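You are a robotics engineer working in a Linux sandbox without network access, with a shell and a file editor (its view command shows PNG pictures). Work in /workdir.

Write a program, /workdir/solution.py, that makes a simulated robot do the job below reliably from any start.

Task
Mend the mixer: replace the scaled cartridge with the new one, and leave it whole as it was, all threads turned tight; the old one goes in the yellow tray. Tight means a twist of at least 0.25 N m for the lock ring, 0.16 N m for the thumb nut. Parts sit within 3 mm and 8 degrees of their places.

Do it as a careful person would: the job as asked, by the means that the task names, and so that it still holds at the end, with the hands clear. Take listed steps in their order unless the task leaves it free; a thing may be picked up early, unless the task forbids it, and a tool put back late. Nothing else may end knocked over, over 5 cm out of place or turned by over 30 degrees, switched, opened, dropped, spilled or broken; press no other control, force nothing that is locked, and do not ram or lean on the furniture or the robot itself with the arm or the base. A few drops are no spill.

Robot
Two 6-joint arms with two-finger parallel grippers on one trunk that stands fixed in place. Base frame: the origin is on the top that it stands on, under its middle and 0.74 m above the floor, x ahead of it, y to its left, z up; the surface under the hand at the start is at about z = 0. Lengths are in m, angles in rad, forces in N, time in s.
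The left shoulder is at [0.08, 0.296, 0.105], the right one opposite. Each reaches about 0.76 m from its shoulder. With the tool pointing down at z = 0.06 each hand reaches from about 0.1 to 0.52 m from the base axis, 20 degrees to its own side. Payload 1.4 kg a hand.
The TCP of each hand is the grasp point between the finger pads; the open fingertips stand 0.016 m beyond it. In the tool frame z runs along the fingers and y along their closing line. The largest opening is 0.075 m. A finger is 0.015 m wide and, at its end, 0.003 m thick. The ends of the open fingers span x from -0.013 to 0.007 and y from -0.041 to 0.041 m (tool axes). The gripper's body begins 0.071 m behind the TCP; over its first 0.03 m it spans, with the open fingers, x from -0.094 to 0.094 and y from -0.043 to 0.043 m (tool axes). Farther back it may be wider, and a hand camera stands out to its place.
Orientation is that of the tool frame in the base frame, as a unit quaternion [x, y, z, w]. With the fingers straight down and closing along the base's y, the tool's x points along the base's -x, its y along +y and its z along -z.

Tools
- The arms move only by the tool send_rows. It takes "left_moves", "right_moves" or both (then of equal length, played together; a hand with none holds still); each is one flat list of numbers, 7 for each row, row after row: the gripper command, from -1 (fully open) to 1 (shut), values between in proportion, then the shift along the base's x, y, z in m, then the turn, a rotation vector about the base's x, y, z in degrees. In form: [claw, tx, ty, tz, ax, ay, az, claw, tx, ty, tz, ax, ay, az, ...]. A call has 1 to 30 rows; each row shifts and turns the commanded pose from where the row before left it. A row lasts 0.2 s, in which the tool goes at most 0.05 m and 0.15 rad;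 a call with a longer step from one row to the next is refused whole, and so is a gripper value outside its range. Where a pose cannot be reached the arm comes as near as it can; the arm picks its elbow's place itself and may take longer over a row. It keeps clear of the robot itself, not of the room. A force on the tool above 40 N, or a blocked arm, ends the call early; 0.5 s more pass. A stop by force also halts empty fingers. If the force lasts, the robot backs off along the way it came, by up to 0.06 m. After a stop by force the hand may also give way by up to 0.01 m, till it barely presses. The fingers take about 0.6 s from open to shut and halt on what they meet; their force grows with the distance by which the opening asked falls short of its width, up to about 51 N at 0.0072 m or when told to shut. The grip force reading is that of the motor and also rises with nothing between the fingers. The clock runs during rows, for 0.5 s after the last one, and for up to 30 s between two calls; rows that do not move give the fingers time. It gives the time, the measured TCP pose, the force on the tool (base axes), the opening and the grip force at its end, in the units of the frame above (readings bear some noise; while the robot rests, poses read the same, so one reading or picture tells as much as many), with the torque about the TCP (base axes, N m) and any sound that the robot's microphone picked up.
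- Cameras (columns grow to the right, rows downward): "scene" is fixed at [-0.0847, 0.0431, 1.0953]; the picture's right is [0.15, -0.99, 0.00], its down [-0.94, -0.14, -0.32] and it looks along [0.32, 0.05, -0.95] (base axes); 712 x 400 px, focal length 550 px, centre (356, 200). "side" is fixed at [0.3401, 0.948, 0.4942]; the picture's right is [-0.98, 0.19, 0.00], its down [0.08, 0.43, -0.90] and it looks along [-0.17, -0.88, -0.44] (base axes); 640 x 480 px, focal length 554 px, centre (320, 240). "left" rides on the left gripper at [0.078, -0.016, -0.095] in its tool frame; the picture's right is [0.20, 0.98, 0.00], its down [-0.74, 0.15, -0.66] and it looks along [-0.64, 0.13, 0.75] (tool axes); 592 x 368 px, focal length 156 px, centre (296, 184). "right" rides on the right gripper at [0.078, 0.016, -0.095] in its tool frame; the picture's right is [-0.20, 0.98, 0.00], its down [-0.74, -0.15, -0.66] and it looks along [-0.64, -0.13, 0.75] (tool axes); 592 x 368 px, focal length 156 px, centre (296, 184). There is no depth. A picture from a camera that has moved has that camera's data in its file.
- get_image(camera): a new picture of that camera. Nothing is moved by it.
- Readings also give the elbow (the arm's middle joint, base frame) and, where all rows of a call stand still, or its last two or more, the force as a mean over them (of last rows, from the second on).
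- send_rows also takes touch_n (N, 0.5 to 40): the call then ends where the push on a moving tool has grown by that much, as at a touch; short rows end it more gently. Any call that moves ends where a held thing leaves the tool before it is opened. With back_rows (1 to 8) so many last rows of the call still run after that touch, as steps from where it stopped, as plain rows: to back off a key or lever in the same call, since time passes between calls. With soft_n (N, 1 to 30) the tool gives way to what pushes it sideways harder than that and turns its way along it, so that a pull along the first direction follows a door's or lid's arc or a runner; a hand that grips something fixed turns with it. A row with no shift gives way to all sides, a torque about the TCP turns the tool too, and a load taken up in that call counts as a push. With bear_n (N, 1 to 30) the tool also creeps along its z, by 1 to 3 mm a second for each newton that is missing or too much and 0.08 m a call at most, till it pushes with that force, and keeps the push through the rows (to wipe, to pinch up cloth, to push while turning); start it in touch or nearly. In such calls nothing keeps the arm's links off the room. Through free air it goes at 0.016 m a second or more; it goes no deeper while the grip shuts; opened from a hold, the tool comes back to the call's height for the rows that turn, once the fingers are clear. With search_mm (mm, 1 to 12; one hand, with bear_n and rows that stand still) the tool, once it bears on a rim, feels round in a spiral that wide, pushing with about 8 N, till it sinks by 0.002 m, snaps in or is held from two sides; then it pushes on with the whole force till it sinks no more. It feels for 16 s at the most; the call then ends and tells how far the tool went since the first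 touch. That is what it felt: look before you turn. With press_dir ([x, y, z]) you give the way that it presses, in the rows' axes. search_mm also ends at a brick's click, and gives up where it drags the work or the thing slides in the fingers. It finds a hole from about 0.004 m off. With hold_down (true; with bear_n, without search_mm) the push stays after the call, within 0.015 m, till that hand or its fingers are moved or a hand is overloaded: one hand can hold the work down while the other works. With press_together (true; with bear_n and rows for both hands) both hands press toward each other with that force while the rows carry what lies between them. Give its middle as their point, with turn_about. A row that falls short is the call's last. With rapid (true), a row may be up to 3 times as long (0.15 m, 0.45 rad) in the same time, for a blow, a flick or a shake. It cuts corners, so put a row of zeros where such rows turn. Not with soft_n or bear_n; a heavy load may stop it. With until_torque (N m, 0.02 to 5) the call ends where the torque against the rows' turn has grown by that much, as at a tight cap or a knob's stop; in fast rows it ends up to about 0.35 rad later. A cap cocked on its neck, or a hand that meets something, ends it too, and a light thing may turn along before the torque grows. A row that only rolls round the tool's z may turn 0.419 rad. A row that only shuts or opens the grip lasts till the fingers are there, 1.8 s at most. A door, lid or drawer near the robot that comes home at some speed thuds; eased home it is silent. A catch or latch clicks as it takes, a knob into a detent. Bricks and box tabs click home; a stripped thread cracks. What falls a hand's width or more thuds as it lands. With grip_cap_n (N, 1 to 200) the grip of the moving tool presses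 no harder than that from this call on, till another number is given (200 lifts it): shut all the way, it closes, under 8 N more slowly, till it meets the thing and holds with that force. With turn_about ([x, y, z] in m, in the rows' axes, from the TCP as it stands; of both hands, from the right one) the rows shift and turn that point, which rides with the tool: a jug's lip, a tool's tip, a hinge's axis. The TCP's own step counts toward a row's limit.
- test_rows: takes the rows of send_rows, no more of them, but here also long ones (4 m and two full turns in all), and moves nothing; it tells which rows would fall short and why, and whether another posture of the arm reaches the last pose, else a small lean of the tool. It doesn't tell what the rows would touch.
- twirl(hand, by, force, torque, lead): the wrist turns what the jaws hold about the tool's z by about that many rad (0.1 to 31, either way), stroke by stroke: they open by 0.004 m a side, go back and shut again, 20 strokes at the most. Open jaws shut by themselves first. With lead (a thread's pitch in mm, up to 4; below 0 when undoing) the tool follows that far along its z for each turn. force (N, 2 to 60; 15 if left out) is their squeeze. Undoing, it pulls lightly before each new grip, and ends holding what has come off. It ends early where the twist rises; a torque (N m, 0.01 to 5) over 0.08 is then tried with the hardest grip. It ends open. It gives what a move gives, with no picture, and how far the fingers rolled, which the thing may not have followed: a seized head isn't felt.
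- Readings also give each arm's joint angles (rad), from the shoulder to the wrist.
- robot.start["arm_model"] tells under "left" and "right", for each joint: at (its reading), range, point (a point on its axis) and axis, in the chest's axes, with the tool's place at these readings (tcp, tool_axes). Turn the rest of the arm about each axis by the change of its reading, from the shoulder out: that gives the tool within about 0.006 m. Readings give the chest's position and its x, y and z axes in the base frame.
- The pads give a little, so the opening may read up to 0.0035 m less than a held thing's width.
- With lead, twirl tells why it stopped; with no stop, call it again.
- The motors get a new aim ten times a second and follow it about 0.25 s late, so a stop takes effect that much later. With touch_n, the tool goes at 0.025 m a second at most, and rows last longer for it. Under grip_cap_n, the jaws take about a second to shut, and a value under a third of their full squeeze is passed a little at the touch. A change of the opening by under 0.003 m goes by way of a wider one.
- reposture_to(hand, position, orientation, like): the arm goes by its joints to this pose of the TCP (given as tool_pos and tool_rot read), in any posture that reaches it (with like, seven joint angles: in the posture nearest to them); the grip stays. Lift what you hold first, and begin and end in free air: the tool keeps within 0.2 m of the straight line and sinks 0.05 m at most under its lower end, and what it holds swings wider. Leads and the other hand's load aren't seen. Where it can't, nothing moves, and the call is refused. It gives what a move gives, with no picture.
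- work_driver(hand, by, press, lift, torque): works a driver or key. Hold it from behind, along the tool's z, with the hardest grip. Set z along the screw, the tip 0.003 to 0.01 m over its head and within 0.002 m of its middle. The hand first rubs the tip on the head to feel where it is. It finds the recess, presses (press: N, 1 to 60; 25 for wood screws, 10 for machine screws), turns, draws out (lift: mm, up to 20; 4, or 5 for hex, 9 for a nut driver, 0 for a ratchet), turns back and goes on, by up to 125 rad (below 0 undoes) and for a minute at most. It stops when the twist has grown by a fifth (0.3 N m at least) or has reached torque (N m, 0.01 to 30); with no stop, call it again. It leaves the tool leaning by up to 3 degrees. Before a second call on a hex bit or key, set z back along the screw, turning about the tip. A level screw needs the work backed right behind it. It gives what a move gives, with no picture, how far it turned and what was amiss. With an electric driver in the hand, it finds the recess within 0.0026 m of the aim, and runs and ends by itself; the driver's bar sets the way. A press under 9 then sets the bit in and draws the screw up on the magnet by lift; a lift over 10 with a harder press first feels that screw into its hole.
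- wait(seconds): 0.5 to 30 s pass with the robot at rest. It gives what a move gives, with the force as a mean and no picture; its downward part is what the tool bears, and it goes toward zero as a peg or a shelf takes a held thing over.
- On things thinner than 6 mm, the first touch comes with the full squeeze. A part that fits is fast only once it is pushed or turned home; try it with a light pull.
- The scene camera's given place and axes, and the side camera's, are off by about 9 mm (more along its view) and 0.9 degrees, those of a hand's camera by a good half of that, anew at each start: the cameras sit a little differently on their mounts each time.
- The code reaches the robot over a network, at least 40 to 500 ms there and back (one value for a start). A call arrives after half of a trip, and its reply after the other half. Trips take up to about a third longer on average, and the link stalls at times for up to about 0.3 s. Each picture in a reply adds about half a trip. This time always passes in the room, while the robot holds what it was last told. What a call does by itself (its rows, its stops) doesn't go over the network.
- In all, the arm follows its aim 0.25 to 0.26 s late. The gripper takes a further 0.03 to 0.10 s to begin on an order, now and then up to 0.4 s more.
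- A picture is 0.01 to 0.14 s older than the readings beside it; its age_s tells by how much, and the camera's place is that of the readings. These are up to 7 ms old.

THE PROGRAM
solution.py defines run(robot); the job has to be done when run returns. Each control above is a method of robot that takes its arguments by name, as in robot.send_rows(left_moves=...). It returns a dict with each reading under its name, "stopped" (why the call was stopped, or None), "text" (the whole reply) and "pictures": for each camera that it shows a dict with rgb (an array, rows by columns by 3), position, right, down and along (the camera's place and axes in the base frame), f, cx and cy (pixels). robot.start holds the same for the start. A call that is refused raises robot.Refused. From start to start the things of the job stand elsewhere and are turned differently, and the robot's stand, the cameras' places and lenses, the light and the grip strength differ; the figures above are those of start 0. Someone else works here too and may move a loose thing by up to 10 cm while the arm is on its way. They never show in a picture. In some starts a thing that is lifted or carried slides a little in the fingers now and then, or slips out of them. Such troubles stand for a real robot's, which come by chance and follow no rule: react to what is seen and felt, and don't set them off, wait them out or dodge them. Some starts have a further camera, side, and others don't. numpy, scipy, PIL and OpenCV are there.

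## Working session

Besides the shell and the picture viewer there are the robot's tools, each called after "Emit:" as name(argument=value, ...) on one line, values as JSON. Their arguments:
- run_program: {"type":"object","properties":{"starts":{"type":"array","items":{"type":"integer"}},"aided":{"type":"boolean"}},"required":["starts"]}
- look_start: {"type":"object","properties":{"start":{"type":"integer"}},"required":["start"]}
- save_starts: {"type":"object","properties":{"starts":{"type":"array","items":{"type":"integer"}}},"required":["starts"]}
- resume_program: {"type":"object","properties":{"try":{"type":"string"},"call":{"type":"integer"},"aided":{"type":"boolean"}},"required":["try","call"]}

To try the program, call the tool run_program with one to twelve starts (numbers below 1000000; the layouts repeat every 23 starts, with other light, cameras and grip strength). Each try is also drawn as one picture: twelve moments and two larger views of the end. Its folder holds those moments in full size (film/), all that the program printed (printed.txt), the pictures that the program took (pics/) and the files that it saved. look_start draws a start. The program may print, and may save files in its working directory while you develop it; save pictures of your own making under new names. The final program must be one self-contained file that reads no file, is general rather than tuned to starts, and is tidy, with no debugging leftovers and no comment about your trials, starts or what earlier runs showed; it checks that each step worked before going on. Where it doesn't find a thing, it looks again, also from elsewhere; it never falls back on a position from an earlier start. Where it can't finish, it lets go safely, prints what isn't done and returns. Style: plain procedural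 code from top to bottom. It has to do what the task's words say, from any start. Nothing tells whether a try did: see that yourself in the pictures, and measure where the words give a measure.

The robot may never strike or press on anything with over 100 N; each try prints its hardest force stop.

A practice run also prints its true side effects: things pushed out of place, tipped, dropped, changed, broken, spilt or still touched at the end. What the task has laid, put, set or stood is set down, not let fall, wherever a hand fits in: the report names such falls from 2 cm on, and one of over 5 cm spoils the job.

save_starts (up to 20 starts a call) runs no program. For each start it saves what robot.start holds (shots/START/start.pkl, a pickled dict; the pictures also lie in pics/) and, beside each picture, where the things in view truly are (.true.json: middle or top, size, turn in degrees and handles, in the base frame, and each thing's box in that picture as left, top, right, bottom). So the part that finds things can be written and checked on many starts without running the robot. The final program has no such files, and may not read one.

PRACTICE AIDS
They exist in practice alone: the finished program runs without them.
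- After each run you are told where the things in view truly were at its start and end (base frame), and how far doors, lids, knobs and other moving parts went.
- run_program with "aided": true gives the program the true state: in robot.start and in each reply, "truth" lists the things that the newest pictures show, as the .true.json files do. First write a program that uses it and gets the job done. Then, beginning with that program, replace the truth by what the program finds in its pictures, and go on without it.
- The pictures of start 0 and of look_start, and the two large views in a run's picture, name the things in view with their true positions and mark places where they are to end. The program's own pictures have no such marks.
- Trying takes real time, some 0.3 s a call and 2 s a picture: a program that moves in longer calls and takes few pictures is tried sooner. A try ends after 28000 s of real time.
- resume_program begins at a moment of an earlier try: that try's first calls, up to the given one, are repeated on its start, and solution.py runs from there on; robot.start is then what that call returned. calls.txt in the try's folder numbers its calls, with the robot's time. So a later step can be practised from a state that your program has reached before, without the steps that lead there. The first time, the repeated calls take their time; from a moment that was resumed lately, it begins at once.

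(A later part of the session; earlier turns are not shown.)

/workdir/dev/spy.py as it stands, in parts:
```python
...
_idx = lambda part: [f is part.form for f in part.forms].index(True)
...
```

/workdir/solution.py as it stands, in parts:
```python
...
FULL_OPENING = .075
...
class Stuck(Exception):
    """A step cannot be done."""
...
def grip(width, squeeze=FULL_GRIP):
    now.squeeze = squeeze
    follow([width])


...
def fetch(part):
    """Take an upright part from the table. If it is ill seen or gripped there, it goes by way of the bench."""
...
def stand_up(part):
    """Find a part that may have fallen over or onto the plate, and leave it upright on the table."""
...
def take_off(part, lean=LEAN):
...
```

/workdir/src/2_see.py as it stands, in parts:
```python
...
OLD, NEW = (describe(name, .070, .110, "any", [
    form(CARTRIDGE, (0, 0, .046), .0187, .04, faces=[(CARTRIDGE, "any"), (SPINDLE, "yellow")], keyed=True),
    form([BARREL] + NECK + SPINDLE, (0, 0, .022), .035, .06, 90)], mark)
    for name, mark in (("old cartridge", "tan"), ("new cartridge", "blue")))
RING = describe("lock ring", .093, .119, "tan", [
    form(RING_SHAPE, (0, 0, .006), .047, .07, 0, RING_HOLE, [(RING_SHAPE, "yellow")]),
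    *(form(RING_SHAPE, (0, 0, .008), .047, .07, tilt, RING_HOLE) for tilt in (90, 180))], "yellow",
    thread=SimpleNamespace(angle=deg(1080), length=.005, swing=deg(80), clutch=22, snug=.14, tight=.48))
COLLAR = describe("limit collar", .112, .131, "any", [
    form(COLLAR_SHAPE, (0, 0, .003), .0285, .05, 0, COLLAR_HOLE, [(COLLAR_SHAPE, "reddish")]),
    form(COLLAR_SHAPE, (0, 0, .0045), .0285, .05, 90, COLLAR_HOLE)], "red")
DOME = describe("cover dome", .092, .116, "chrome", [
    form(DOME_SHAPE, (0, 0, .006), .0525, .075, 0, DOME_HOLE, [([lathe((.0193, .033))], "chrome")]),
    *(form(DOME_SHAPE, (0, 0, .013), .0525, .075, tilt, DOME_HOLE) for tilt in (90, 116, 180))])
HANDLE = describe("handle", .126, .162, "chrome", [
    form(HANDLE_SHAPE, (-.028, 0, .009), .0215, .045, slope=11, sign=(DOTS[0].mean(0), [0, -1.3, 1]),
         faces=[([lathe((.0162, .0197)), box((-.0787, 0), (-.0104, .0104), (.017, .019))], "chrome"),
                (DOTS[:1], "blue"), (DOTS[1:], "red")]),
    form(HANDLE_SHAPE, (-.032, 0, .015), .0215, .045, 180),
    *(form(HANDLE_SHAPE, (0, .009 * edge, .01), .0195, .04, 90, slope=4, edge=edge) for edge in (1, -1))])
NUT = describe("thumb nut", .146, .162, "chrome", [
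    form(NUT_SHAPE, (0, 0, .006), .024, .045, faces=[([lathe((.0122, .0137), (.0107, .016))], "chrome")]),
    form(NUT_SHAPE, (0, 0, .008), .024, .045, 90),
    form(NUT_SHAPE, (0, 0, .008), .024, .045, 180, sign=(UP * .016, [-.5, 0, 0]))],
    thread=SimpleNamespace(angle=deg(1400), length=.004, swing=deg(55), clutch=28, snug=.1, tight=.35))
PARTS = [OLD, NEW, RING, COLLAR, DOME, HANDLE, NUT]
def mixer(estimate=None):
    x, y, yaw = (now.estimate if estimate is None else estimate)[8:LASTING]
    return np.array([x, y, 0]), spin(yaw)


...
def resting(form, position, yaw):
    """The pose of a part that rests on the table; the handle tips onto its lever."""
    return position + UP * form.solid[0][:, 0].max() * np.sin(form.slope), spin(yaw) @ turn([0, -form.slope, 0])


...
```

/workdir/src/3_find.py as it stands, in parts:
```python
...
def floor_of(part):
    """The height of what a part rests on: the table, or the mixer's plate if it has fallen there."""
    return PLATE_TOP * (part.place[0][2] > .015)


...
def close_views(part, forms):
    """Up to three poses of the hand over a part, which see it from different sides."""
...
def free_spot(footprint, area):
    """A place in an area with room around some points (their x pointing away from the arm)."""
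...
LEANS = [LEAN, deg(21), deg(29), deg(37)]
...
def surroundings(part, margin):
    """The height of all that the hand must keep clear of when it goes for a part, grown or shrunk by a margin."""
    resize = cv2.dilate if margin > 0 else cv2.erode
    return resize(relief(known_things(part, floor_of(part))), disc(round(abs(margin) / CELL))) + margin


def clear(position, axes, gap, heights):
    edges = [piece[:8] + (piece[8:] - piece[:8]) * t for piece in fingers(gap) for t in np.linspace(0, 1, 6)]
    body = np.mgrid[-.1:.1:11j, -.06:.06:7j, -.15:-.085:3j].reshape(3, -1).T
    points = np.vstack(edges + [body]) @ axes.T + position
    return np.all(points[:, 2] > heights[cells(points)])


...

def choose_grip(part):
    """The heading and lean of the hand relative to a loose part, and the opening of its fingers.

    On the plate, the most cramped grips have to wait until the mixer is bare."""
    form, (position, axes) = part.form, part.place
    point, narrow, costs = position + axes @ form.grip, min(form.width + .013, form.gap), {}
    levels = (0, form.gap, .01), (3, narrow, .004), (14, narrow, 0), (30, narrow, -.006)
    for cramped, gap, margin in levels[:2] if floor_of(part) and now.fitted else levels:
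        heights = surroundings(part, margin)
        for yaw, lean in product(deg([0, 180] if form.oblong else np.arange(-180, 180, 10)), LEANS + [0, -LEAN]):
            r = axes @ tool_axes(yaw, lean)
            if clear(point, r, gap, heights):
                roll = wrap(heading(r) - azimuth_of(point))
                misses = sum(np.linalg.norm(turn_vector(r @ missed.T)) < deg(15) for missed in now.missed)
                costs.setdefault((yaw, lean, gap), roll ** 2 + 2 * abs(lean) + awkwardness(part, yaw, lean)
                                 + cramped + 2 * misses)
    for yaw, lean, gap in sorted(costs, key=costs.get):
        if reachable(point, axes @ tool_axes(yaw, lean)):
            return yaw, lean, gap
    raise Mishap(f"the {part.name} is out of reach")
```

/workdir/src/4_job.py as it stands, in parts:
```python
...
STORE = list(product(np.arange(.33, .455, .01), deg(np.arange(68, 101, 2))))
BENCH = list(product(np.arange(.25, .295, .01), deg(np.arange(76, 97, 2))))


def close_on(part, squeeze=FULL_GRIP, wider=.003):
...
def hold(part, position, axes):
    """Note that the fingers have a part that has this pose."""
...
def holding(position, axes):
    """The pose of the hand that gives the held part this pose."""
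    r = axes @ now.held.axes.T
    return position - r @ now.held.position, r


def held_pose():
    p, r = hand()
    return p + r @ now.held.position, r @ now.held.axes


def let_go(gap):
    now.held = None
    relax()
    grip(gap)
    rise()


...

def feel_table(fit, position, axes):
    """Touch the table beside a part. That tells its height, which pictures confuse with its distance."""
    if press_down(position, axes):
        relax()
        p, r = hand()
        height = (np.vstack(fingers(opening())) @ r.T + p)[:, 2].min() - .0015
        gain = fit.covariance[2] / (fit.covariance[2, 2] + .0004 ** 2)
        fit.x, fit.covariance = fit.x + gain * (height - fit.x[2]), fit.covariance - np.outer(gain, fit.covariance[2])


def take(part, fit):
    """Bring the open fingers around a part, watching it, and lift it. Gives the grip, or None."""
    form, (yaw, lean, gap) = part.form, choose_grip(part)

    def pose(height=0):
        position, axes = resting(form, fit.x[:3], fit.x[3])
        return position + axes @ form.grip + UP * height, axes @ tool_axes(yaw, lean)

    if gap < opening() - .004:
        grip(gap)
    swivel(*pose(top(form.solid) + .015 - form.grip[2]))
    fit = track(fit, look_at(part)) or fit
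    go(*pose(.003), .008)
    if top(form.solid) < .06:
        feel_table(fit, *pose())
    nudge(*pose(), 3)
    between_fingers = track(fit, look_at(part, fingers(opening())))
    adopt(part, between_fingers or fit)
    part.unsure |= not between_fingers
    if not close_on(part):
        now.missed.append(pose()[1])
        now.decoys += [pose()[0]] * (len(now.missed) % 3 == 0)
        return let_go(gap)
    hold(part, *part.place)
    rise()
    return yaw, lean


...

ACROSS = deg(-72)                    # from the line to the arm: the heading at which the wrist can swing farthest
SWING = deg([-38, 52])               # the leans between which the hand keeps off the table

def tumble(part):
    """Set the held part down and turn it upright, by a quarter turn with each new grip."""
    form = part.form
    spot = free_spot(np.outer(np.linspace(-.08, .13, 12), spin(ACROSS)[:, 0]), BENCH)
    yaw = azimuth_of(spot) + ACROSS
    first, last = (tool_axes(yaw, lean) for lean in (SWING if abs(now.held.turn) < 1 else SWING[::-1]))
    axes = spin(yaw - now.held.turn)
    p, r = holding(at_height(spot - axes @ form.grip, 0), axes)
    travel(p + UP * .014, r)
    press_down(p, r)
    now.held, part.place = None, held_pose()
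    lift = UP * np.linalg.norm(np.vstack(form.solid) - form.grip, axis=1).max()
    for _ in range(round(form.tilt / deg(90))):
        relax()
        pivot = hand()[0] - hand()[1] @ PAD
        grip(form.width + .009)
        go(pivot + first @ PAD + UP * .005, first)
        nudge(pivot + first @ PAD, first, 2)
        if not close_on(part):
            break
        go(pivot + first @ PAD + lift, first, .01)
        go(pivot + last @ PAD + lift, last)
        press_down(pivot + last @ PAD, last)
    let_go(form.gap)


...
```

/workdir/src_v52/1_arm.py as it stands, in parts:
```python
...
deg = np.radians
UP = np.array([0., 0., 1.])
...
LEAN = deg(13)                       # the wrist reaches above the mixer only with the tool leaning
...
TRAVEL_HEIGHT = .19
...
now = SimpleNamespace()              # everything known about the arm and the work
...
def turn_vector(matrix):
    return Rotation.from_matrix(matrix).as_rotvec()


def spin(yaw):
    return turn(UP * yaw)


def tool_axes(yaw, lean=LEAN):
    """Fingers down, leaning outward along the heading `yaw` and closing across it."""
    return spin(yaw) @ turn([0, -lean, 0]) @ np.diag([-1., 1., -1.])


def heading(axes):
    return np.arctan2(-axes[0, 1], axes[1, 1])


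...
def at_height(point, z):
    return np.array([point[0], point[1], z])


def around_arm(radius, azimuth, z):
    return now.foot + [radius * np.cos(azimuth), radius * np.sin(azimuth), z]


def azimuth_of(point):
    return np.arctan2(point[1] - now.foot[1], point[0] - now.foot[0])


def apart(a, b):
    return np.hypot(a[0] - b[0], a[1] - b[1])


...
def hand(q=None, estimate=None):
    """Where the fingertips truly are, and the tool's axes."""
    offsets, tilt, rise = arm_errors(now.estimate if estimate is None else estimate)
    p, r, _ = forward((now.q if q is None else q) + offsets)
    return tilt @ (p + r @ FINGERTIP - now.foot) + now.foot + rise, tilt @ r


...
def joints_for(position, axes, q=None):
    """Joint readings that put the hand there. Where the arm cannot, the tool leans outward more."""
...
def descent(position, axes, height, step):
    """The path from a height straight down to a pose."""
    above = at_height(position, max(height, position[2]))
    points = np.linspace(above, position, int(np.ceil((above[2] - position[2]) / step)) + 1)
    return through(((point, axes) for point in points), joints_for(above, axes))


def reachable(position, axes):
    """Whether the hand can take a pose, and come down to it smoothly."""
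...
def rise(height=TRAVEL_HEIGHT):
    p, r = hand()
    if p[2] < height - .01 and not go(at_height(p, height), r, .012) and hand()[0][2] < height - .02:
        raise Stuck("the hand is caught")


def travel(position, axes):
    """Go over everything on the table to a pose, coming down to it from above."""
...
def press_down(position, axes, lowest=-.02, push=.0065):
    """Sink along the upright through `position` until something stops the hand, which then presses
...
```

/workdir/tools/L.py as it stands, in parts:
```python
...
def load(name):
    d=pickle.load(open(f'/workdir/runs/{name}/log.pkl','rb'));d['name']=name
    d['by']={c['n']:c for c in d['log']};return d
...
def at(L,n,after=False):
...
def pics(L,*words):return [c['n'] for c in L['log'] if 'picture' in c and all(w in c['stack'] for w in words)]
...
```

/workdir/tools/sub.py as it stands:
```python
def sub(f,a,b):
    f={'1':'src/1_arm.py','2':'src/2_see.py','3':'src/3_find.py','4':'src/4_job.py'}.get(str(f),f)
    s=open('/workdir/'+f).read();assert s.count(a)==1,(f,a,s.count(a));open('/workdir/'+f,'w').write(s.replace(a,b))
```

```bash
cd /workdir; cat > /tmp/t1.py <<'E'
exec(open('tools/L.py').read())
import time
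L=load('049_start2096')
n=pics(L,'find')[-1]
at(L,n)
print('mixer',mixer()[0],'foot',now.foot, 'limits',now.limits)
for p in PARTS:p.place=None;p.form=p.forms[0]
now.fitted=[]
# handle: truth centre = middle of bbox (x from -.08 to .016 => -.032)
def place(c,yaw):
    ax=spin(yaw); return resting(HANDLE.forms[0],np.array([*c,0])+ax@[.032,0,0],yaw)
HANDLE.place=place((.21,.397),deg(-7))
form=HANDLE.form;position,axes=HANDLE.place;point=position+axes@form.grip
print(point,apart(point,now.foot),np.degrees(azimuth_of(point)))
h=surroundings(HANDLE,0)
for yaw in (0,180):
  for lean in (-45,-37,-29,-21,-13,0,13,21,29,37):
    r=axes@tool_axes(deg(yaw),deg(lean))
    try:
        q=joints_for(point,r);s=str(q.round(2))+' err %.1f'%np.degrees(np.linalg.norm(turn_vector(hand(q)[1]@r.T)))
        d=descent(point,r,TRAVEL_HEIGHT+.01,.02);s+=' step %.2f'%np.abs(np.diff(d+[q],axis=0)).max()
    except Mishap as e:s=str(e)
    print(yaw,lean,'clear',clear(point,r,.035,h),'reach',reachable(point,r),s)
try:print(choose_grip(HANDLE))
except Mishap as e:print(e)
E
python3 /tmp/t1.py
```

```text
mixer [0.2872 0.1468 0.    ] foot [0.0599 0.3001 0.    ] limits [[-2.5831 -1.5359  0.0349 -1.5359  0.0349 -2.0595]
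 [ 3.0194  2.0595  3.0543  1.5359  3.1067  2.0595]]
[0.2128 0.3967 0.0065] 0.18081711145010196 32.27715917076086
0 -45 clear True reach True [-0.27  0.45  1.98  1.26  1.8  -0.33] err 0.0 step 0.12
0 -37 clear True reach True [-0.3   0.32  2.07  1.17  1.76 -0.38] err 0.0 step 0.12
0 -29 clear True reach True [-0.33  0.18  2.16  1.08  1.72 -0.43] err 0.0 step 0.10
0 -21 clear False reach True [-0.37  0.05  2.25  1.    1.67 -0.48] err 0.0 step 0.09
0 -13 clear False reach True [-0.42 -0.09  2.34  0.92  1.61 -0.54] err 0.0 step 0.09
0 0 clear False reach True [-0.53 -0.3   2.48  0.81  1.47 -0.64] err 0.0 step 0.09
0 13 clear False reach True [-0.69 -0.49  2.61  0.72  1.29 -0.77] err 0.0 step 0.10
0 21 clear False reach True [-0.82 -0.58  2.68  0.69  1.15 -0.86] err 0.0 step 0.10
0 29 clear False reach True [-0.97 -0.65  2.75  0.67  0.98 -0.98] err 0.0 step 0.10
0 37 clear False reach True [-1.14 -0.66  2.8   0.67  0.81 -1.12] err 0.0 step 0.10
180 -45 clear False reach False the arm cannot reach [0.21 0.4  0.2 ]
180 -37 clear False reach False the arm cannot reach [0.21 0.4  0.2 ]
180 -29 clear False reach False the arm cannot reach [0.21 0.4  0.2 ]
180 -21 clear False reach False the arm cannot reach [0.21 0.4  0.2 ]
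180 -13 clear False reach True [-1.21 -0.57  2.78  0.82  1.19  1.83] err 0.0 step 0.22
180 0 clear False reach False [-0.94 -0.53  2.68  0.9   1.42  2.09] err 0.0 step 0.10
180 13 clear False reach False [-0.72 -0.39  2.55  1.01  1.62  2.31] err 0.0 step 0.09
180 21 clear False reach False the arm cannot reach [0.21 0.4  0.01]
180 29 clear True reach False the arm cannot reach [0.21 0.4  0.01]
180 37 clear True reach False the arm cannot reach [0.21 0.4  0.01]
the handle is out of reach
```

```bash
cd /workdir; python3 - <<'E'
import cv2,glob,numpy as np
fs=sorted(glob.glob('runs/052_start3062/pics/*_left.png'))
print(len(fs),[f.split('/')[-1][:3] for f in fs])
ims=[]
for f in fs[-12:]:
    im=cv2.imread(f);cv2.putText(im,f.split('/')[-1][:3],(4,16),0,.6,(255,255,255),1);ims.append(im)
cv2.imwrite('v/a.png',np.vstack([np.hstack(ims[i:i+3]) for i in range(0,12,3)]))
E
```

```text
152 ['000', '009', '011', '015', '019', '022', '026', '030', '034', '038', '042', '045', '050', '054', '061', '068', '074', '081', '088', '094', '101', '108', '116', '125', '133', '140', '148', '157', '171', '172', '175', '177', '185', '197', '199', '201', '208', '221', '223', '225', '233', '247', '250', '256', '261', '267', '273', '280', '288', '298', '301', '311', '316', '318', '320', '327', '339', '342', '344', '346', '349', '355', '357', '360', '362', '377', '381', '383', '385', '387', '395', '402', '404', '407', '419', '428', '436', '445', '453', '462', '471', '485', '488', '490', '492', '494', '501', '507', '509', '512', '514', '527', '530', '532', '534', '536', '545', '550', '552', '554', '556', '558', '575', '578', '580', '582', '584', '591', '600', '603', '607', '609', '611', '613', '619', '627', '630', '636', '639', '646', '649', '653', '655', '661', '674', '676', '678', '684', '697',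 '700', '705', '711', '716', '721', '728', '736', '745', '748', '761', '763', '766', '773', '786', '789', '795', '798', '804', '807', '814', '817', '823', '826']
```

```bash
cd /workdir; nproc; cat dev/x12.py; cat mk.sh; cat > /tmp/t2.py <<'E'
exec(open('tools/L.py').read())
import time,inspect as I
from multiprocessing import Pool
L=load('049_start2096')
n=pics(L,'find')[-1]
at(L,n)
for p in PARTS:p.place=None;p.form=p.forms[0]
now.fitted=[NEW,RING,COLLAR,DOME];now.missed=[]
src=open('src/3_find.py').read();s=src[src.index('def choose_grip'):].replace('def choose_grip','def choose2').replace('LEANS + [0, -LEAN]','LEANS + [0] + [-l for l in LEANS]')
exec(s)
def job(a):
    r,az,yaw=a;form=HANDLE.form
    g=around_arm(r,deg(az),0);y=deg(az+yaw)
    HANDLE.place=resting(form,g-spin(y)@at_height(form.grip,0),y)
    out=[]
    for f in (choose_grip,choose2):
        try:out.append(f(HANDLE))
        except Mishap:out.append(None)
    return out
yaws=range(-180,180,20)
for az in (35,):
  rs=(.13,.15,.17,.19,.21,.23,.3,.5,.55)
  with Pool(os.cpu_count()) as P:res=P.map(job,[(r,az,y) for r in rs for y in yaws])
  print('    ',' '.join('%5d'%y for y in yaws))
  for k in (0,1):
    for i,r in enumerate(rs):
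        print(r,' '.join('    -' if not o[k] else ('%s%d'%('b' if o[k][0] else '',round(np.degrees(o[k][1])))).rjust(5) for o in res[i*len(yaws):(i+1)*len(yaws)]))
    print()
E
time OMP_NUM_THREADS=1 python3 /tmp/t2.py
```

```text
2

# ---- experiment: take off nut, handle and dome, then fetch the dome (twice)
def plan():
    return [(remove, NUT), (remove, HANDLE), (remove, DOME), (remove, DOME), (remove, DOME)]
def persist(step, part):
    _T["_last"] = part
    try: step(part)
    except Mishap as mishap: print(mishap)
    return True
#!/bin/bash
cd /workdir
if [ "$1" = final ]; then cat src/*.py > solution.py; else cat src/*.py dev/spy.py $2 dev/zz.py > solution.py; fi
python3 -c "import ast;ast.parse(open('solution.py').read())" && wc -l solution.py
python3 tools/lint.py solution.py
      -180  -160  -140  -120  -100   -80   -60   -40   -20     0    20    40    60    80   100   120   140   160
0.13     -     -     -     -     -     -     -     -     -     -     -     -     -     -     -     -     -     -
0.15  b-13  b-13     -     -   b13     0     -     -     -     -     -     -     -     0   b13     -     -  b-13
0.17    b0  b-13  b-13  b-13    b0    13    13     -     -     -     -     -    13    13    b0  b-13  b-13  b-13
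0.19    b0    b0  b-13    b0    13    13    13   -13   -13   -13   -13   -13    13    13    13    b0    b0    b0
0.21    b0    b0    b0    b0    13    13    13   -13   -13   -13   -13   -13    13    13    13    b0    b0    b0
0.23    b0    b0    b0    b0    13    13    13    13   -13     0     0    13    13    13    13    b0    b0    b0
0.3    b0    b0    b0    b0    13    13    13    13    13    13    13    13    13    13    13    b0    b0    b0
0.5   b21   b21   b21   b21   b21    13    13    13    13    13    13    13    13    13   b21   b21   b21   b21
0.55   b37   b37   b37     -     -     -    21    13    13    13    13    13    21     -     -     -   b37   b37

0.13  b-21  b-29     -     -     -     -     -     -     -   -37     -     -     -     -     -     -     -  b-29
0.15  b-13  b-21     -     -   b13     0     -     -   -37   -37   -37     -     -     0   b13     -     -  b-21
0.17    b0  b-13  b-13  b-13    b0    13    13   -37   -29   -29   -37   -37    13    13    b0  b-13  b-21  b-13
0.19    b0    b0  b-13    b0    13    13    13   -29   -21   -13   -21   -29    13    13    13    b0    b0    b0
0.21    b0    b0    b0    b0    13    13    13   -13   -13   -13   -13   -13    13    13    13    b0    b0    b0
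0.23    b0    b0    b0    b0    13    13    13    13   -13     0     0    13    13    13    13    b0    b0    b0
0.3    b0    b0    b0    b0    13    13    13    13    13    13    13    13    13    13    13    b0    b0    b0
0.5   b21   b21   b21   b21   b21    13    13    13    13    13    13    13    13    13   b21   b21   b21   b21
0.55   b37   b37   b37   -29     -     -    21    13    13    13    13    13    21     -     -   -29   b37   b37

real	0m31.432s
user	0m55.163s
sys	0m0.176s
```

View /workdir/v/a.png

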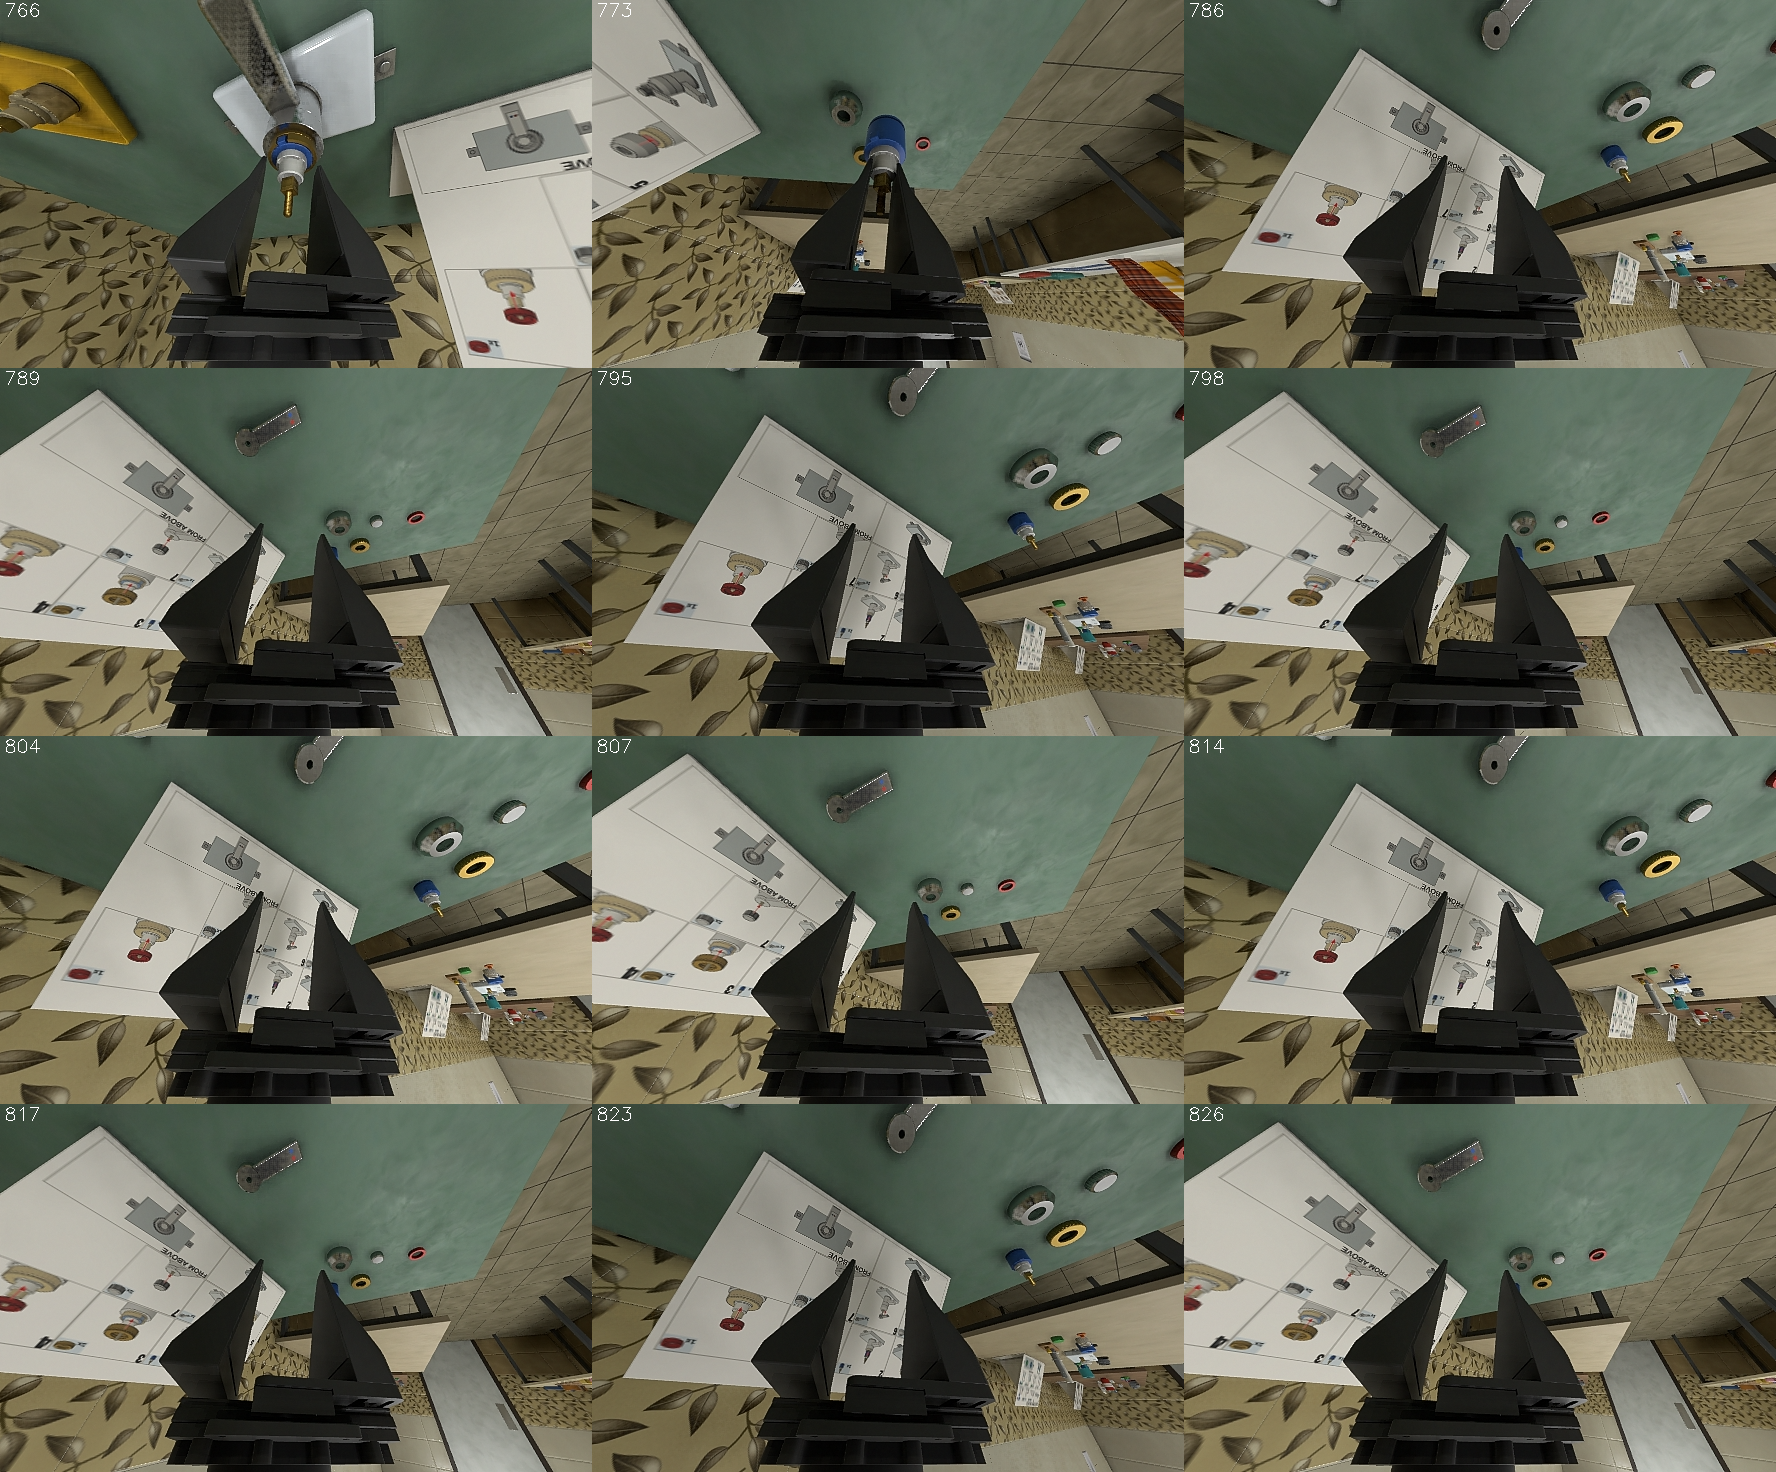

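```bash
cd /workdir; cat > /tmp/e1.py <<'E'
exec(open('tools/sub.py').read())
sub(3,'''    On the plate, the most cramped grips have to wait until the mixer is bare."""''',
'''    On the plate, the most cramped grips have to wait until the mixer is bare. Near the arm's foot,
    the fingers may point far inward."""''')
sub(3,'''    for cramped, gap, margin in levels[:2] if floor_of(part) and now.fitted else levels:''',
'''    leans = LEANS + [0] + [-lean for lean in (LEANS if apart(point, now.foot) < .2 else [LEAN])]
    for cramped, gap, margin in levels[:2] if floor_of(part) and now.fitted else levels:''')
sub(3,'''np.arange(-180, 180, 10)), LEANS + [0, -LEAN]):''','''np.arange(-180, 180, 10)), leans):''')
sub(4,'''BENCH = list(product(np.arange(.25, .295, .01), deg(np.arange(76, 97, 2))))
''','''BENCH = list(product(np.arange(.25, .295, .01), deg(np.arange(76, 97, 2))))
ACROSS = deg(-72)                    # from the line to the arm: the heading at which the wrist can swing farthest
''')
sub(4,'''ACROSS = deg(-72)                    # from the line to the arm: the heading at which the wrist can swing farthest
SWING''','''SWING''')
sub(4,'''def feel_table(fit, position, axes):''','''def lower_across():
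    """Lower the held part onto the bench, at a heading that suits any lean of the hand. Gives that heading."""
    part = now.held.part
    spot = free_spot(np.outer(np.linspace(-.08, .13, 12), spin(ACROSS)[:, 0]), BENCH)
    yaw = azimuth_of(spot) + ACROSS
    axes = spin(yaw - now.held.turn)
    p, r = holding(at_height(spot - axes @ part.form.grip, 0), axes)
    travel(p + UP * .014, r)
    press_down(p, r)
    now.held, part.place = None, held_pose()
    return yaw


def feel_table(fit, position, axes):''')
sub(4,'''    """Bring the open fingers around a part, watching it, and lift it. Gives the grip, or None."""''',
'''    """Bring the open fingers around a part, watching it, and lift it. Gives the grip, or None.

    A grip that points far inward serves only to bring the part to the bench."""''')
sub(4,'''    rise()
    return yaw, lean
''','''    rise()
    if lean < -LEAN:
        lower_across()
        return let_go(form.gap)
    return yaw, lean
''')
sub(4,'''    form = part.form
    spot = free_spot(np.outer(np.linspace(-.08, .13, 12), spin(ACROSS)[:, 0]), BENCH)
    yaw = azimuth_of(spot) + ACROSS
    first, last = (tool_axes(yaw, lean) for lean in (SWING if abs(now.held.turn) < 1 else SWING[::-1]))
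    axes = spin(yaw - now.held.turn)
    p, r = holding(at_height(spot - axes @ form.grip, 0), axes)
    travel(p + UP * .014, r)
    press_down(p, r)
    now.held, part.place = None, held_pose()
''','''    form, leans = part.form, SWING if abs(now.held.turn) < 1 else SWING[::-1]
    yaw = lower_across()
    first, last = (tool_axes(yaw, lean) for lean in leans)
''')
E
python3 /tmp/e1.py; diff -r src src_v52 | head -120; grep -n "def resting" -A10 src/*.py; cat > /tmp/t3.py <<'E'
exec(open('tools/L.py').read())
L=load('049_start2096')
n=pics(L,'find')[-1]
at(L,n)
for p in PARTS:p.place=None;p.form=p.forms[0]
now.fitted=[NEW,RING,COLLAR,DOME];now.missed=[];now.reading=dict(now.reading,left_gripper_width=.045)
def lean_of(r):return np.degrees(np.arcsin(r[:,2]@spin(heading(r))[:,0])).round()
for part,k,r,az,yaw in ((HANDLE,0,.181,32,-39),(HANDLE,0,.17,35,0),(HANDLE,0,.15,35,0),(HANDLE,0,.17,35,40),(HANDLE,0,.19,35,20),(HANDLE,0,.15,35,160),(HANDLE,0,.13,35,160),(HANDLE,1,.17,35,0),(HANDLE,2,.17,35,0),(NUT,1,.16,35,0),(NUT,0,.13,35,0),(NUT,0,.15,35,0),(NUT,0,.17,35,0),(NEW,1,.16,35,0),(NEW,0,.19,-60,0),(HANDLE,0,.17,80,0)):
    for p in PARTS:p.place=None;p.form=p.forms[0]
    form=part.form=part.forms[k]
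    g=around_arm(r,deg(az),0);y=deg(az+yaw)
    part.place=position,axes=resting(form,g-spin(y)@at_height(form.grip,0),y)
    try:ya,le,gap=choose_grip(part)
    except Mishap as e:print(part.name,k,r,az,yaw,e);continue
    cv=close_views(part,part.forms);R=axes@tool_axes(ya,le);P=position+axes@form.grip
    d=descent(P,R,.19,.02);h=surroundings(part,0)
    print(part.name,k,r,az,yaw,'grip',np.degrees([ya,le]).round(),'views',len(cv),cv[0][0][2].round(3),[(lean_of(hand(q)[1]),int(clear(*hand(q),gap,h))) for q in d].__repr__().replace('np.float64',''))
    now.q=d[-1];hold(part,position,axes)
    spot=around_arm(.27,deg(86),0);yw=azimuth_of(spot)+ACROSS;ax=spin(yw-now.held.turn)
    p,rr=holding(at_height(spot-ax@form.grip,0),ax);print('    bench reachable',reachable(p,rr),lean_of(rr));now.held=None
E
python3 /tmp/t3.py
```

```text
diff -r src/3_find.py src_v52/3_find.py
302,303c302
<     On the plate, the most cramped grips have to wait until the mixer is bare. Near the arm's foot,
<     the fingers may point far inward."""
---
>     On the plate, the most cramped grips have to wait until the mixer is bare."""
307d305
<     leans = LEANS + [0] + [-lean for lean in (LEANS if apart(point, now.foot) < .2 else [LEAN])]
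310c308
<         for yaw, lean in product(deg([0, 180] if form.oblong else np.arange(-180, 180, 10)), leans):
---
>         for yaw, lean in product(deg([0, 180] if form.oblong else np.arange(-180, 180, 10)), LEANS + [0, -LEAN]):
diff -r src/4_job.py src_v52/4_job.py
8d7
< ACROSS = deg(-72)                    # from the line to the arm: the heading at which the wrist can swing farthest
63,75d61
< def lower_across():
<     """Lower the held part onto the bench, at a heading that suits any lean of the hand. Gives that heading."""
<     part = now.held.part
<     spot = free_spot(np.outer(np.linspace(-.08, .13, 12), spin(ACROSS)[:, 0]), BENCH)
<     yaw = azimuth_of(spot) + ACROSS
<     axes = spin(yaw - now.held.turn)
<     p, r = holding(at_height(spot - axes @ part.form.grip, 0), axes)
<     travel(p + UP * .014, r)
<     press_down(p, r)
<     now.held, part.place = None, held_pose()
<     return yaw
< 
< 
87,89c73
<     """Bring the open fingers around a part, watching it, and lift it. Gives the grip, or None.
< 
<     A grip that points far inward serves only to bring the part to the bench."""
---
>     """Bring the open fingers around a part, watching it, and lift it. Gives the grip, or None."""
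113,115d96
<     if lean < -LEAN:
<         lower_across()
<         return let_go(form.gap)
132a114
> ACROSS = deg(-72)                    # from the line to the arm: the heading at which the wrist can swing farthest
138,140c120,128
<     form, leans = part.form, SWING if abs(now.held.turn) < 1 else SWING[::-1]
<     yaw = lower_across()
<     first, last = (tool_axes(yaw, lean) for lean in leans)
---
>     form = part.form
>     spot = free_spot(np.outer(np.linspace(-.08, .13, 12), spin(ACROSS)[:, 0]), BENCH)
>     yaw = azimuth_of(spot) + ACROSS
>     first, last = (tool_axes(yaw, lean) for lean in (SWING if abs(now.held.turn) < 1 else SWING[::-1]))
>     axes = spin(yaw - now.held.turn)
>     p, r = holding(at_height(spot - axes @ form.grip, 0), axes)
>     travel(p + UP * .014, r)
>     press_down(p, r)
>     now.held, part.place = None, held_pose()
src/2_see.py:300:def resting(form, position, yaw):
src/2_see.py-301-    """The pose of a part that rests on the table; the handle tips onto its lever."""
src/2_see.py-302-    return position + UP * form.solid[0][:, 0].max() * np.sin(form.slope), spin(yaw) @ turn([0, -form.slope, 0])
src/2_see.py-303-
src/2_see.py-304-
src/2_see.py-305-def shadow(shape, eye, half):
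src/2_see.py-306-    """What a shape around the origin covers of the plane, seen from an eye."""
src/2_see.py-307-    mask = np.zeros((2 * half + 1,) * 2, np.float32)
src/2_see.py-308-    for piece in filter(len, shape):
src/2_see.py-309-        spots = (eye + (piece - eye) * eye[2] / (eye[2] - piece[:, 2:]))[:, 1::-1] / FINE + half
src/2_see.py-310-        cv2.fillConvexPoly(mask, cv2.convexHull(np.int32(spots * 8)), 1, shift=3)
handle 0 0.181 32 -39 grip [  0. -37.] views 3 0.114 [((6.0), 1), ((-0.0), 1), ((-6.0), 1), ((-12.0), 1), ((-17.0), 1), ((-23.0), 1), ((-26.0), 1), ((-26.0), 1), ((-26.0), 1), ((-26.0), 1), ((-26.0), 1)]
    bench reachable True -37.0
handle 0 0.17 35 0 grip [  0. -29.] views 3 0.114 [((14.0), 1), ((8.0), 1), ((2.0), 1), ((-4.0), 1), ((-11.0), 1), ((-18.0), 1), ((-18.0), 1), ((-18.0), 1), ((-18.0), 1), ((-18.0), 1), ((-18.0), 1)]
    bench reachable True -29.0
handle 0 0.15 35 0 grip [  0. -37.] views 3 0.114 [((17.0), 1), ((11.0), 1), ((4.0), 1), ((-3.0), 1), ((-11.0), 1), ((-19.0), 1), ((-26.0), 1), ((-26.0), 1), ((-26.0), 1), ((-26.0), 1), ((-26.0), 1)]
    bench reachable True -37.0
handle 0 0.17 35 40 grip [  0. -37.] views 3 0.114 [((7.0), 1), ((1.0), 1), ((-5.0), 1), ((-11.0), 1), ((-17.0), 1), ((-23.0), 1), ((-26.0), 1), ((-26.0), 1), ((-26.0), 1), ((-26.0), 1), ((-26.0), 1)]
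    bench reachable True -37.0
handle 0 0.19 35 20 grip [  0. -21.] views 3 0.114 [((11.0), 1), ((5.0), 1), ((-0.0), 1), ((-6.0), 1), ((-10.0), 1), ((-10.0), 1), ((-10.0), 1), ((-10.0), 1), ((-10.0), 1), ((-10.0), 1), ((-10.0), 1)]
    bench reachable True -21.0
handle 0 0.15 35 160 grip [180. -21.] views 3 0.114 [((17.0), 1), ((10.0), 1), ((3.0), 1), ((-5.0), 1), ((-13.0), 1), ((-20.0), 1), ((-28.0), 1), ((-32.0), 1), ((-32.0), 1), ((-32.0), 1), ((-32.0), 1)]
    bench reachable True -21.0
handle 0 0.13 35 160 grip [180. -29.] views 3 0.114 [((28.0), 1), ((17.0), 1), ((8.0), 1), ((-1.0), 1), ((-11.0), 1), ((-20.0), 1), ((-30.0), 1), ((-38.0), 1), ((-40.0), 1), ((-40.0), 1), ((-40.0), 1)]
    bench reachable True -29.0
handle 1 0.17 35 0 grip [  0. -13.] views 3 0.114 [((14.0), 1), ((8.0), 1), ((2.0), 1), ((-5.0), 1), ((-12.0), 1), ((-13.0), 1), ((-13.0), 1), ((-13.0), 1), ((-13.0), 1), ((-13.0), 1), ((-13.0), 1)]
    bench reachable True -13.0
handle 2 0.17 35 0 grip [  0. -21.] views 3 0.114 [((14.0), 1), ((8.0), 1), ((2.0), 1), ((-5.0), 1), ((-12.0), 1), ((-17.0), 1), ((-17.0), 1), ((-17.0), 1), ((-17.0), 1), ((-17.0), 1)]
    bench reachable True -21.0
thumb nut 1 0.16 35 0 grip [  0. -21.] views 3 0.106 [((16.0), 1), ((10.0), 1), ((3.0), 1), ((-4.0), 1), ((-11.0), 1), ((-18.0), 1), ((-21.0), 1), ((-21.0), 1), ((-21.0), 1), ((-21.0), 1), ((-21.0), 1)]
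    bench reachable True -21.0
thumb nut 0 0.13 35 0 grip [  0. -37.] views 3 0.126 [((21.0), 1), ((15.0), 1), ((8.0), 1), ((-0.0), 1), ((-9.0), 1), ((-19.0), 1), ((-28.0), 1), ((-37.0), 1), ((-37.0), 1), ((-37.0), 1), ((-37.0), 1)]
    bench reachable True -37.0
thumb nut 0 0.15 35 0 grip [-80.  13.] views 3 0.106 [((17.0), 1), ((16.0), 1), ((14.0), 1), ((13.0), 1), ((13.0), 1), ((13.0), 1), ((13.0), 1), ((13.0), 1), ((13.0), 1), ((13.0), 1), ((13.0), 1)]
    bench reachable True 13.0
thumb nut 0 0.17 35 0 grip [-70.  13.] views 3 0.106 [((17.0), 1), ((15.0), 1), ((13.0), 1), ((13.0), 1), ((13.0), 1), ((13.0), 1), ((13.0), 1), ((13.0), 1), ((13.0), 1), ((13.0), 1), ((13.0), 1)]
    bench reachable True 13.0
new cartridge 1 0.16 35 0 grip [  0. -21.] views 3 0.106 [((16.0), 1), ((9.0), 1), ((2.0), 1), ((-5.0), 1), ((-13.0), 1), ((-21.0), 1), ((-21.0), 1), ((-21.0), 1), ((-21.0), 1), ((-21.0), 1)]
    bench reachable True -21.0
new cartridge 0 0.19 -60 0 grip [60. 21.] views 2 0.126 [((24.0), 1), ((21.0), 1), ((21.0), 1), ((21.0), 1), ((21.0), 1), ((21.0), 1), ((21.0), 1), ((21.0), 1), ((21.0), 1)]
    bench reachable True 21.0
handle 0 0.17 80 0 grip [  0. -29.] views 3 0.114 [((14.0), 1), ((9.0), 1), ((2.0), 1), ((-4.0), 1), ((-11.0), 1), ((-18.0), 1), ((-18.0), 1), ((-18.0), 1), ((-18.0), 1), ((-18.0), 1), ((-18.0), 1)]
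    bench reachable True -29.0
```

```bash
cd /workdir; cat dev/x3.py; cat dev/spy.py | head -70; cat dev/zz.py
```

```text
# ---- experiment: forced slip-outs
import random as _random
_X = dict(left=None, done=set(), step=None)
_P = .6
_hold0 = hold
def hold(part, *a):
    _hold0(part, *a)
    _X["left"] = None
    if _X["step"] not in _X["done"]:
        _X["done"].add(_X["step"])
        if _X["rng"].random() < _P and _X["step"][0] != "straighten":
            _X["left"] = _X["rng"].randint(5, 26)
_persist0 = persist
def persist(step, part):
    _X["step"] = step.__name__, part.name
    return _persist0(step, part)
_send0 = send
def send(rows, **options):
    if _X["left"] is not None and now.held:
        if _X["left"] < len(rows) - 1:
            k, _X["left"] = _X["left"], None
            claw = 1 - 2 * min(opening() + .009, .075) / .075
            rest = (list(rows[k:k + 2]) + [[0] * 7] * 2)[:3]
            _say("FORCED DROP", now.held.part.name, "row", k)
            print("FORCED", now.robot.n, now.held.part.name, end=" ")
            _send0(list(rows[:k]) + [[claw] + list(r[1:]) for r in rest[:2]] + [[claw] + [0] * 6] + [[1] + [0] * 6] * 3)
            now.aim = now.q
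            _say("   at", _rel(), _mm(hand()[0]), opening())
            return False
        _X["left"] -= len(rows) - 1
    return _send0(rows, **options)
_run0 = run
def run(robot):
    _X["rng"] = _random.Random(int(1e6 * sum(robot.start["left_tool_pos"])) + _SEED)
    _run0(robot)
_SEED = 2

# ---- development logger
import copy, functools, pickle, traceback, time as _time
_LOG, _T, _DEPTH = [], {}, [0]
_NAMES = {"old cartridge": "scaled cartridge", "handle": "mixer handle"}
_CENTRE = {"old cartridge": [-.00135, 0, .043], "new cartridge": [-.00135, 0, .043], "lock ring": [0, 0, .008], "limit collar": [0, 0, .0045],
           "cover dome": [0, 0, .0165], "handle": [-.032, 0, .01], "thumb nut": [0, 0, .008]}
_mm = lambda v: str(np.round(np.array(v, float) * 1000, 1).tolist()).replace(" ", "")
_idx = lambda part: [f is part.form for f in part.forms].index(True)


def _state():
    s = {k: v for k, v in vars(now).items() if k not in ("robot", "reading", "heard", "fitted", "held")}
    s["fitted"] = [p.name for p in now.fitted]
    s["held"] = now.held and dict(vars(now.held), part=now.held.part.name)
    return copy.deepcopy((s, {p.name: (_idx(p), p.place) for p in PARTS}))


def _restore(state):
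    s, parts = copy.deepcopy(state)
    by = {p.name: p for p in PARTS}
    for name, (k, place) in parts.items(): by[name].form, by[name].place = by[name].forms[k], place
    s["fitted"] = [by[n] for n in s["fitted"]]
    s["held"] = s["held"] and SimpleNamespace(**dict(s["held"], part=by[s["held"]["part"]]))
    vars(now).update(s)


class _Spy:
    def __init__(self, robot):
        self._r, self.start, self.Refused, self.n = robot, robot.start, robot.Refused, 0
        for t in robot.start.get("truth", []): _T[t["name"]] = t

    def __getattr__(self, name):
        def call(**kw):
            before = _state()
            stack = [f.name for f in traceback.extract_stack()[:-1] if f.name in globals() and not f.name.startswith("_")]
            try: r = getattr(self._r, name)(**kw)
            except self.Refused as e:
                _say("REFUSED", name, stack[-4:], e); raise
            self.n += 1
            d = {k: v for k, v in r.items() if k != "pictures"}
            d.update(n=self.n, call=name, kw=kw, before=before, stack=stack)
            for cam, p in r.get("pictures", {}).items():
                d["picture"] = {**p, "rgb": cv2.imencode(".png", np.asarray(p["rgb"]))[1].tobytes()}
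            _LOG.append(d)
            for t in r.get("truth", []): _T[t["name"]] = dict(t, n=self.n)
            extra = [l for l in r["text"].split("\n") if l and not l.startswith(("stops so far", "t:", "left_", "right_", "chest", "left joints", "right joints"))]
            if name == "send_rows" and (extra or r["stopped"]) or r.get("stopped"): _say("!!", stack[-4:], r["stopped"], str(extra)[:300])
            return r
        return call


def _say(*a):
    with open("trace.txt", "a") as f:
        print("%4d %s" % (getattr(getattr(now, "robot", None), "n", 0), " " * _DEPTH[0]), *a, file=f)


def _true(part):
    return _T.get(_NAMES.get(part.name, part.name))


def _middle(part, form):
    axes = turn(form.tilt * np.array([form.edge, not form.edge, 0]))
    whole = np.vstack(part.forms[0].solid if form.tilt == 0 or part not in (OLD, NEW) else [BARREL] + NECK + SPINDLE)
    return axes @ _CENTRE[part.name] - UP * (whole @ axes.T)[:, 2].min()


def _err(part, position, axes, form=None):
    t = _true(part)
    if not t: return "-"

# ---- a harness build is never the final program
_run9 = run
def run(robot):
    _run9(robot)
    raise SystemError("end of harness build")
```

```bash
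cd /workdir; cat > dev/x13.py <<'E'

# ---- experiment: leave the handle near the arm's foot, then recover it
import random as _random
_X = {}
def strand(part):
    rng = _X["rng"]
    take_off(part) if part in now.fitted else fetch(part)
    az, roll, r = deg(rng.uniform(10, 60)), deg(rng.uniform(-38, 38)), rng.uniform(.165, .19)
    travel(around_arm(r + .01, az, .034), tool_axes(az + roll, deg(-26)))
    p = hand()[0]
    now.held, part.place = None, (at_height(p, 0), np.eye(3))
    grip(FULL_OPENING)
    print("STRANDED", now.robot.n, np.round(np.degrees([az, roll])), round(r, 3))
    rise()
    stand_up(part)
def plan():
    return [(remove, NUT), (strand, HANDLE), (strand, HANDLE), (put_on, HANDLE)]
_choose0 = choose_grip
def choose_grip(part):
    g = _choose0(part)
    print("  grip", now.robot.n, part.name, _idx(part), "r %.3f" % apart(part.place[0] + part.place[1] @ part.form.grip, now.foot), np.round(np.degrees(g[:2])))
    return g
_persist0 = persist
def persist(step, part):
    if not _persist0(step, part): raise Stuck("harness gives up")
    return True
_run0 = run
def run(robot):
    _X["rng"] = _random.Random(int(1e6 * sum(robot.start["left_tool_pos"])))
    _run0(robot)
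E
./mk.sh dev dev/x13.py
```

```text
1860 solution.py
undefined: [] unused: []
call unused locals {'cam'}
```

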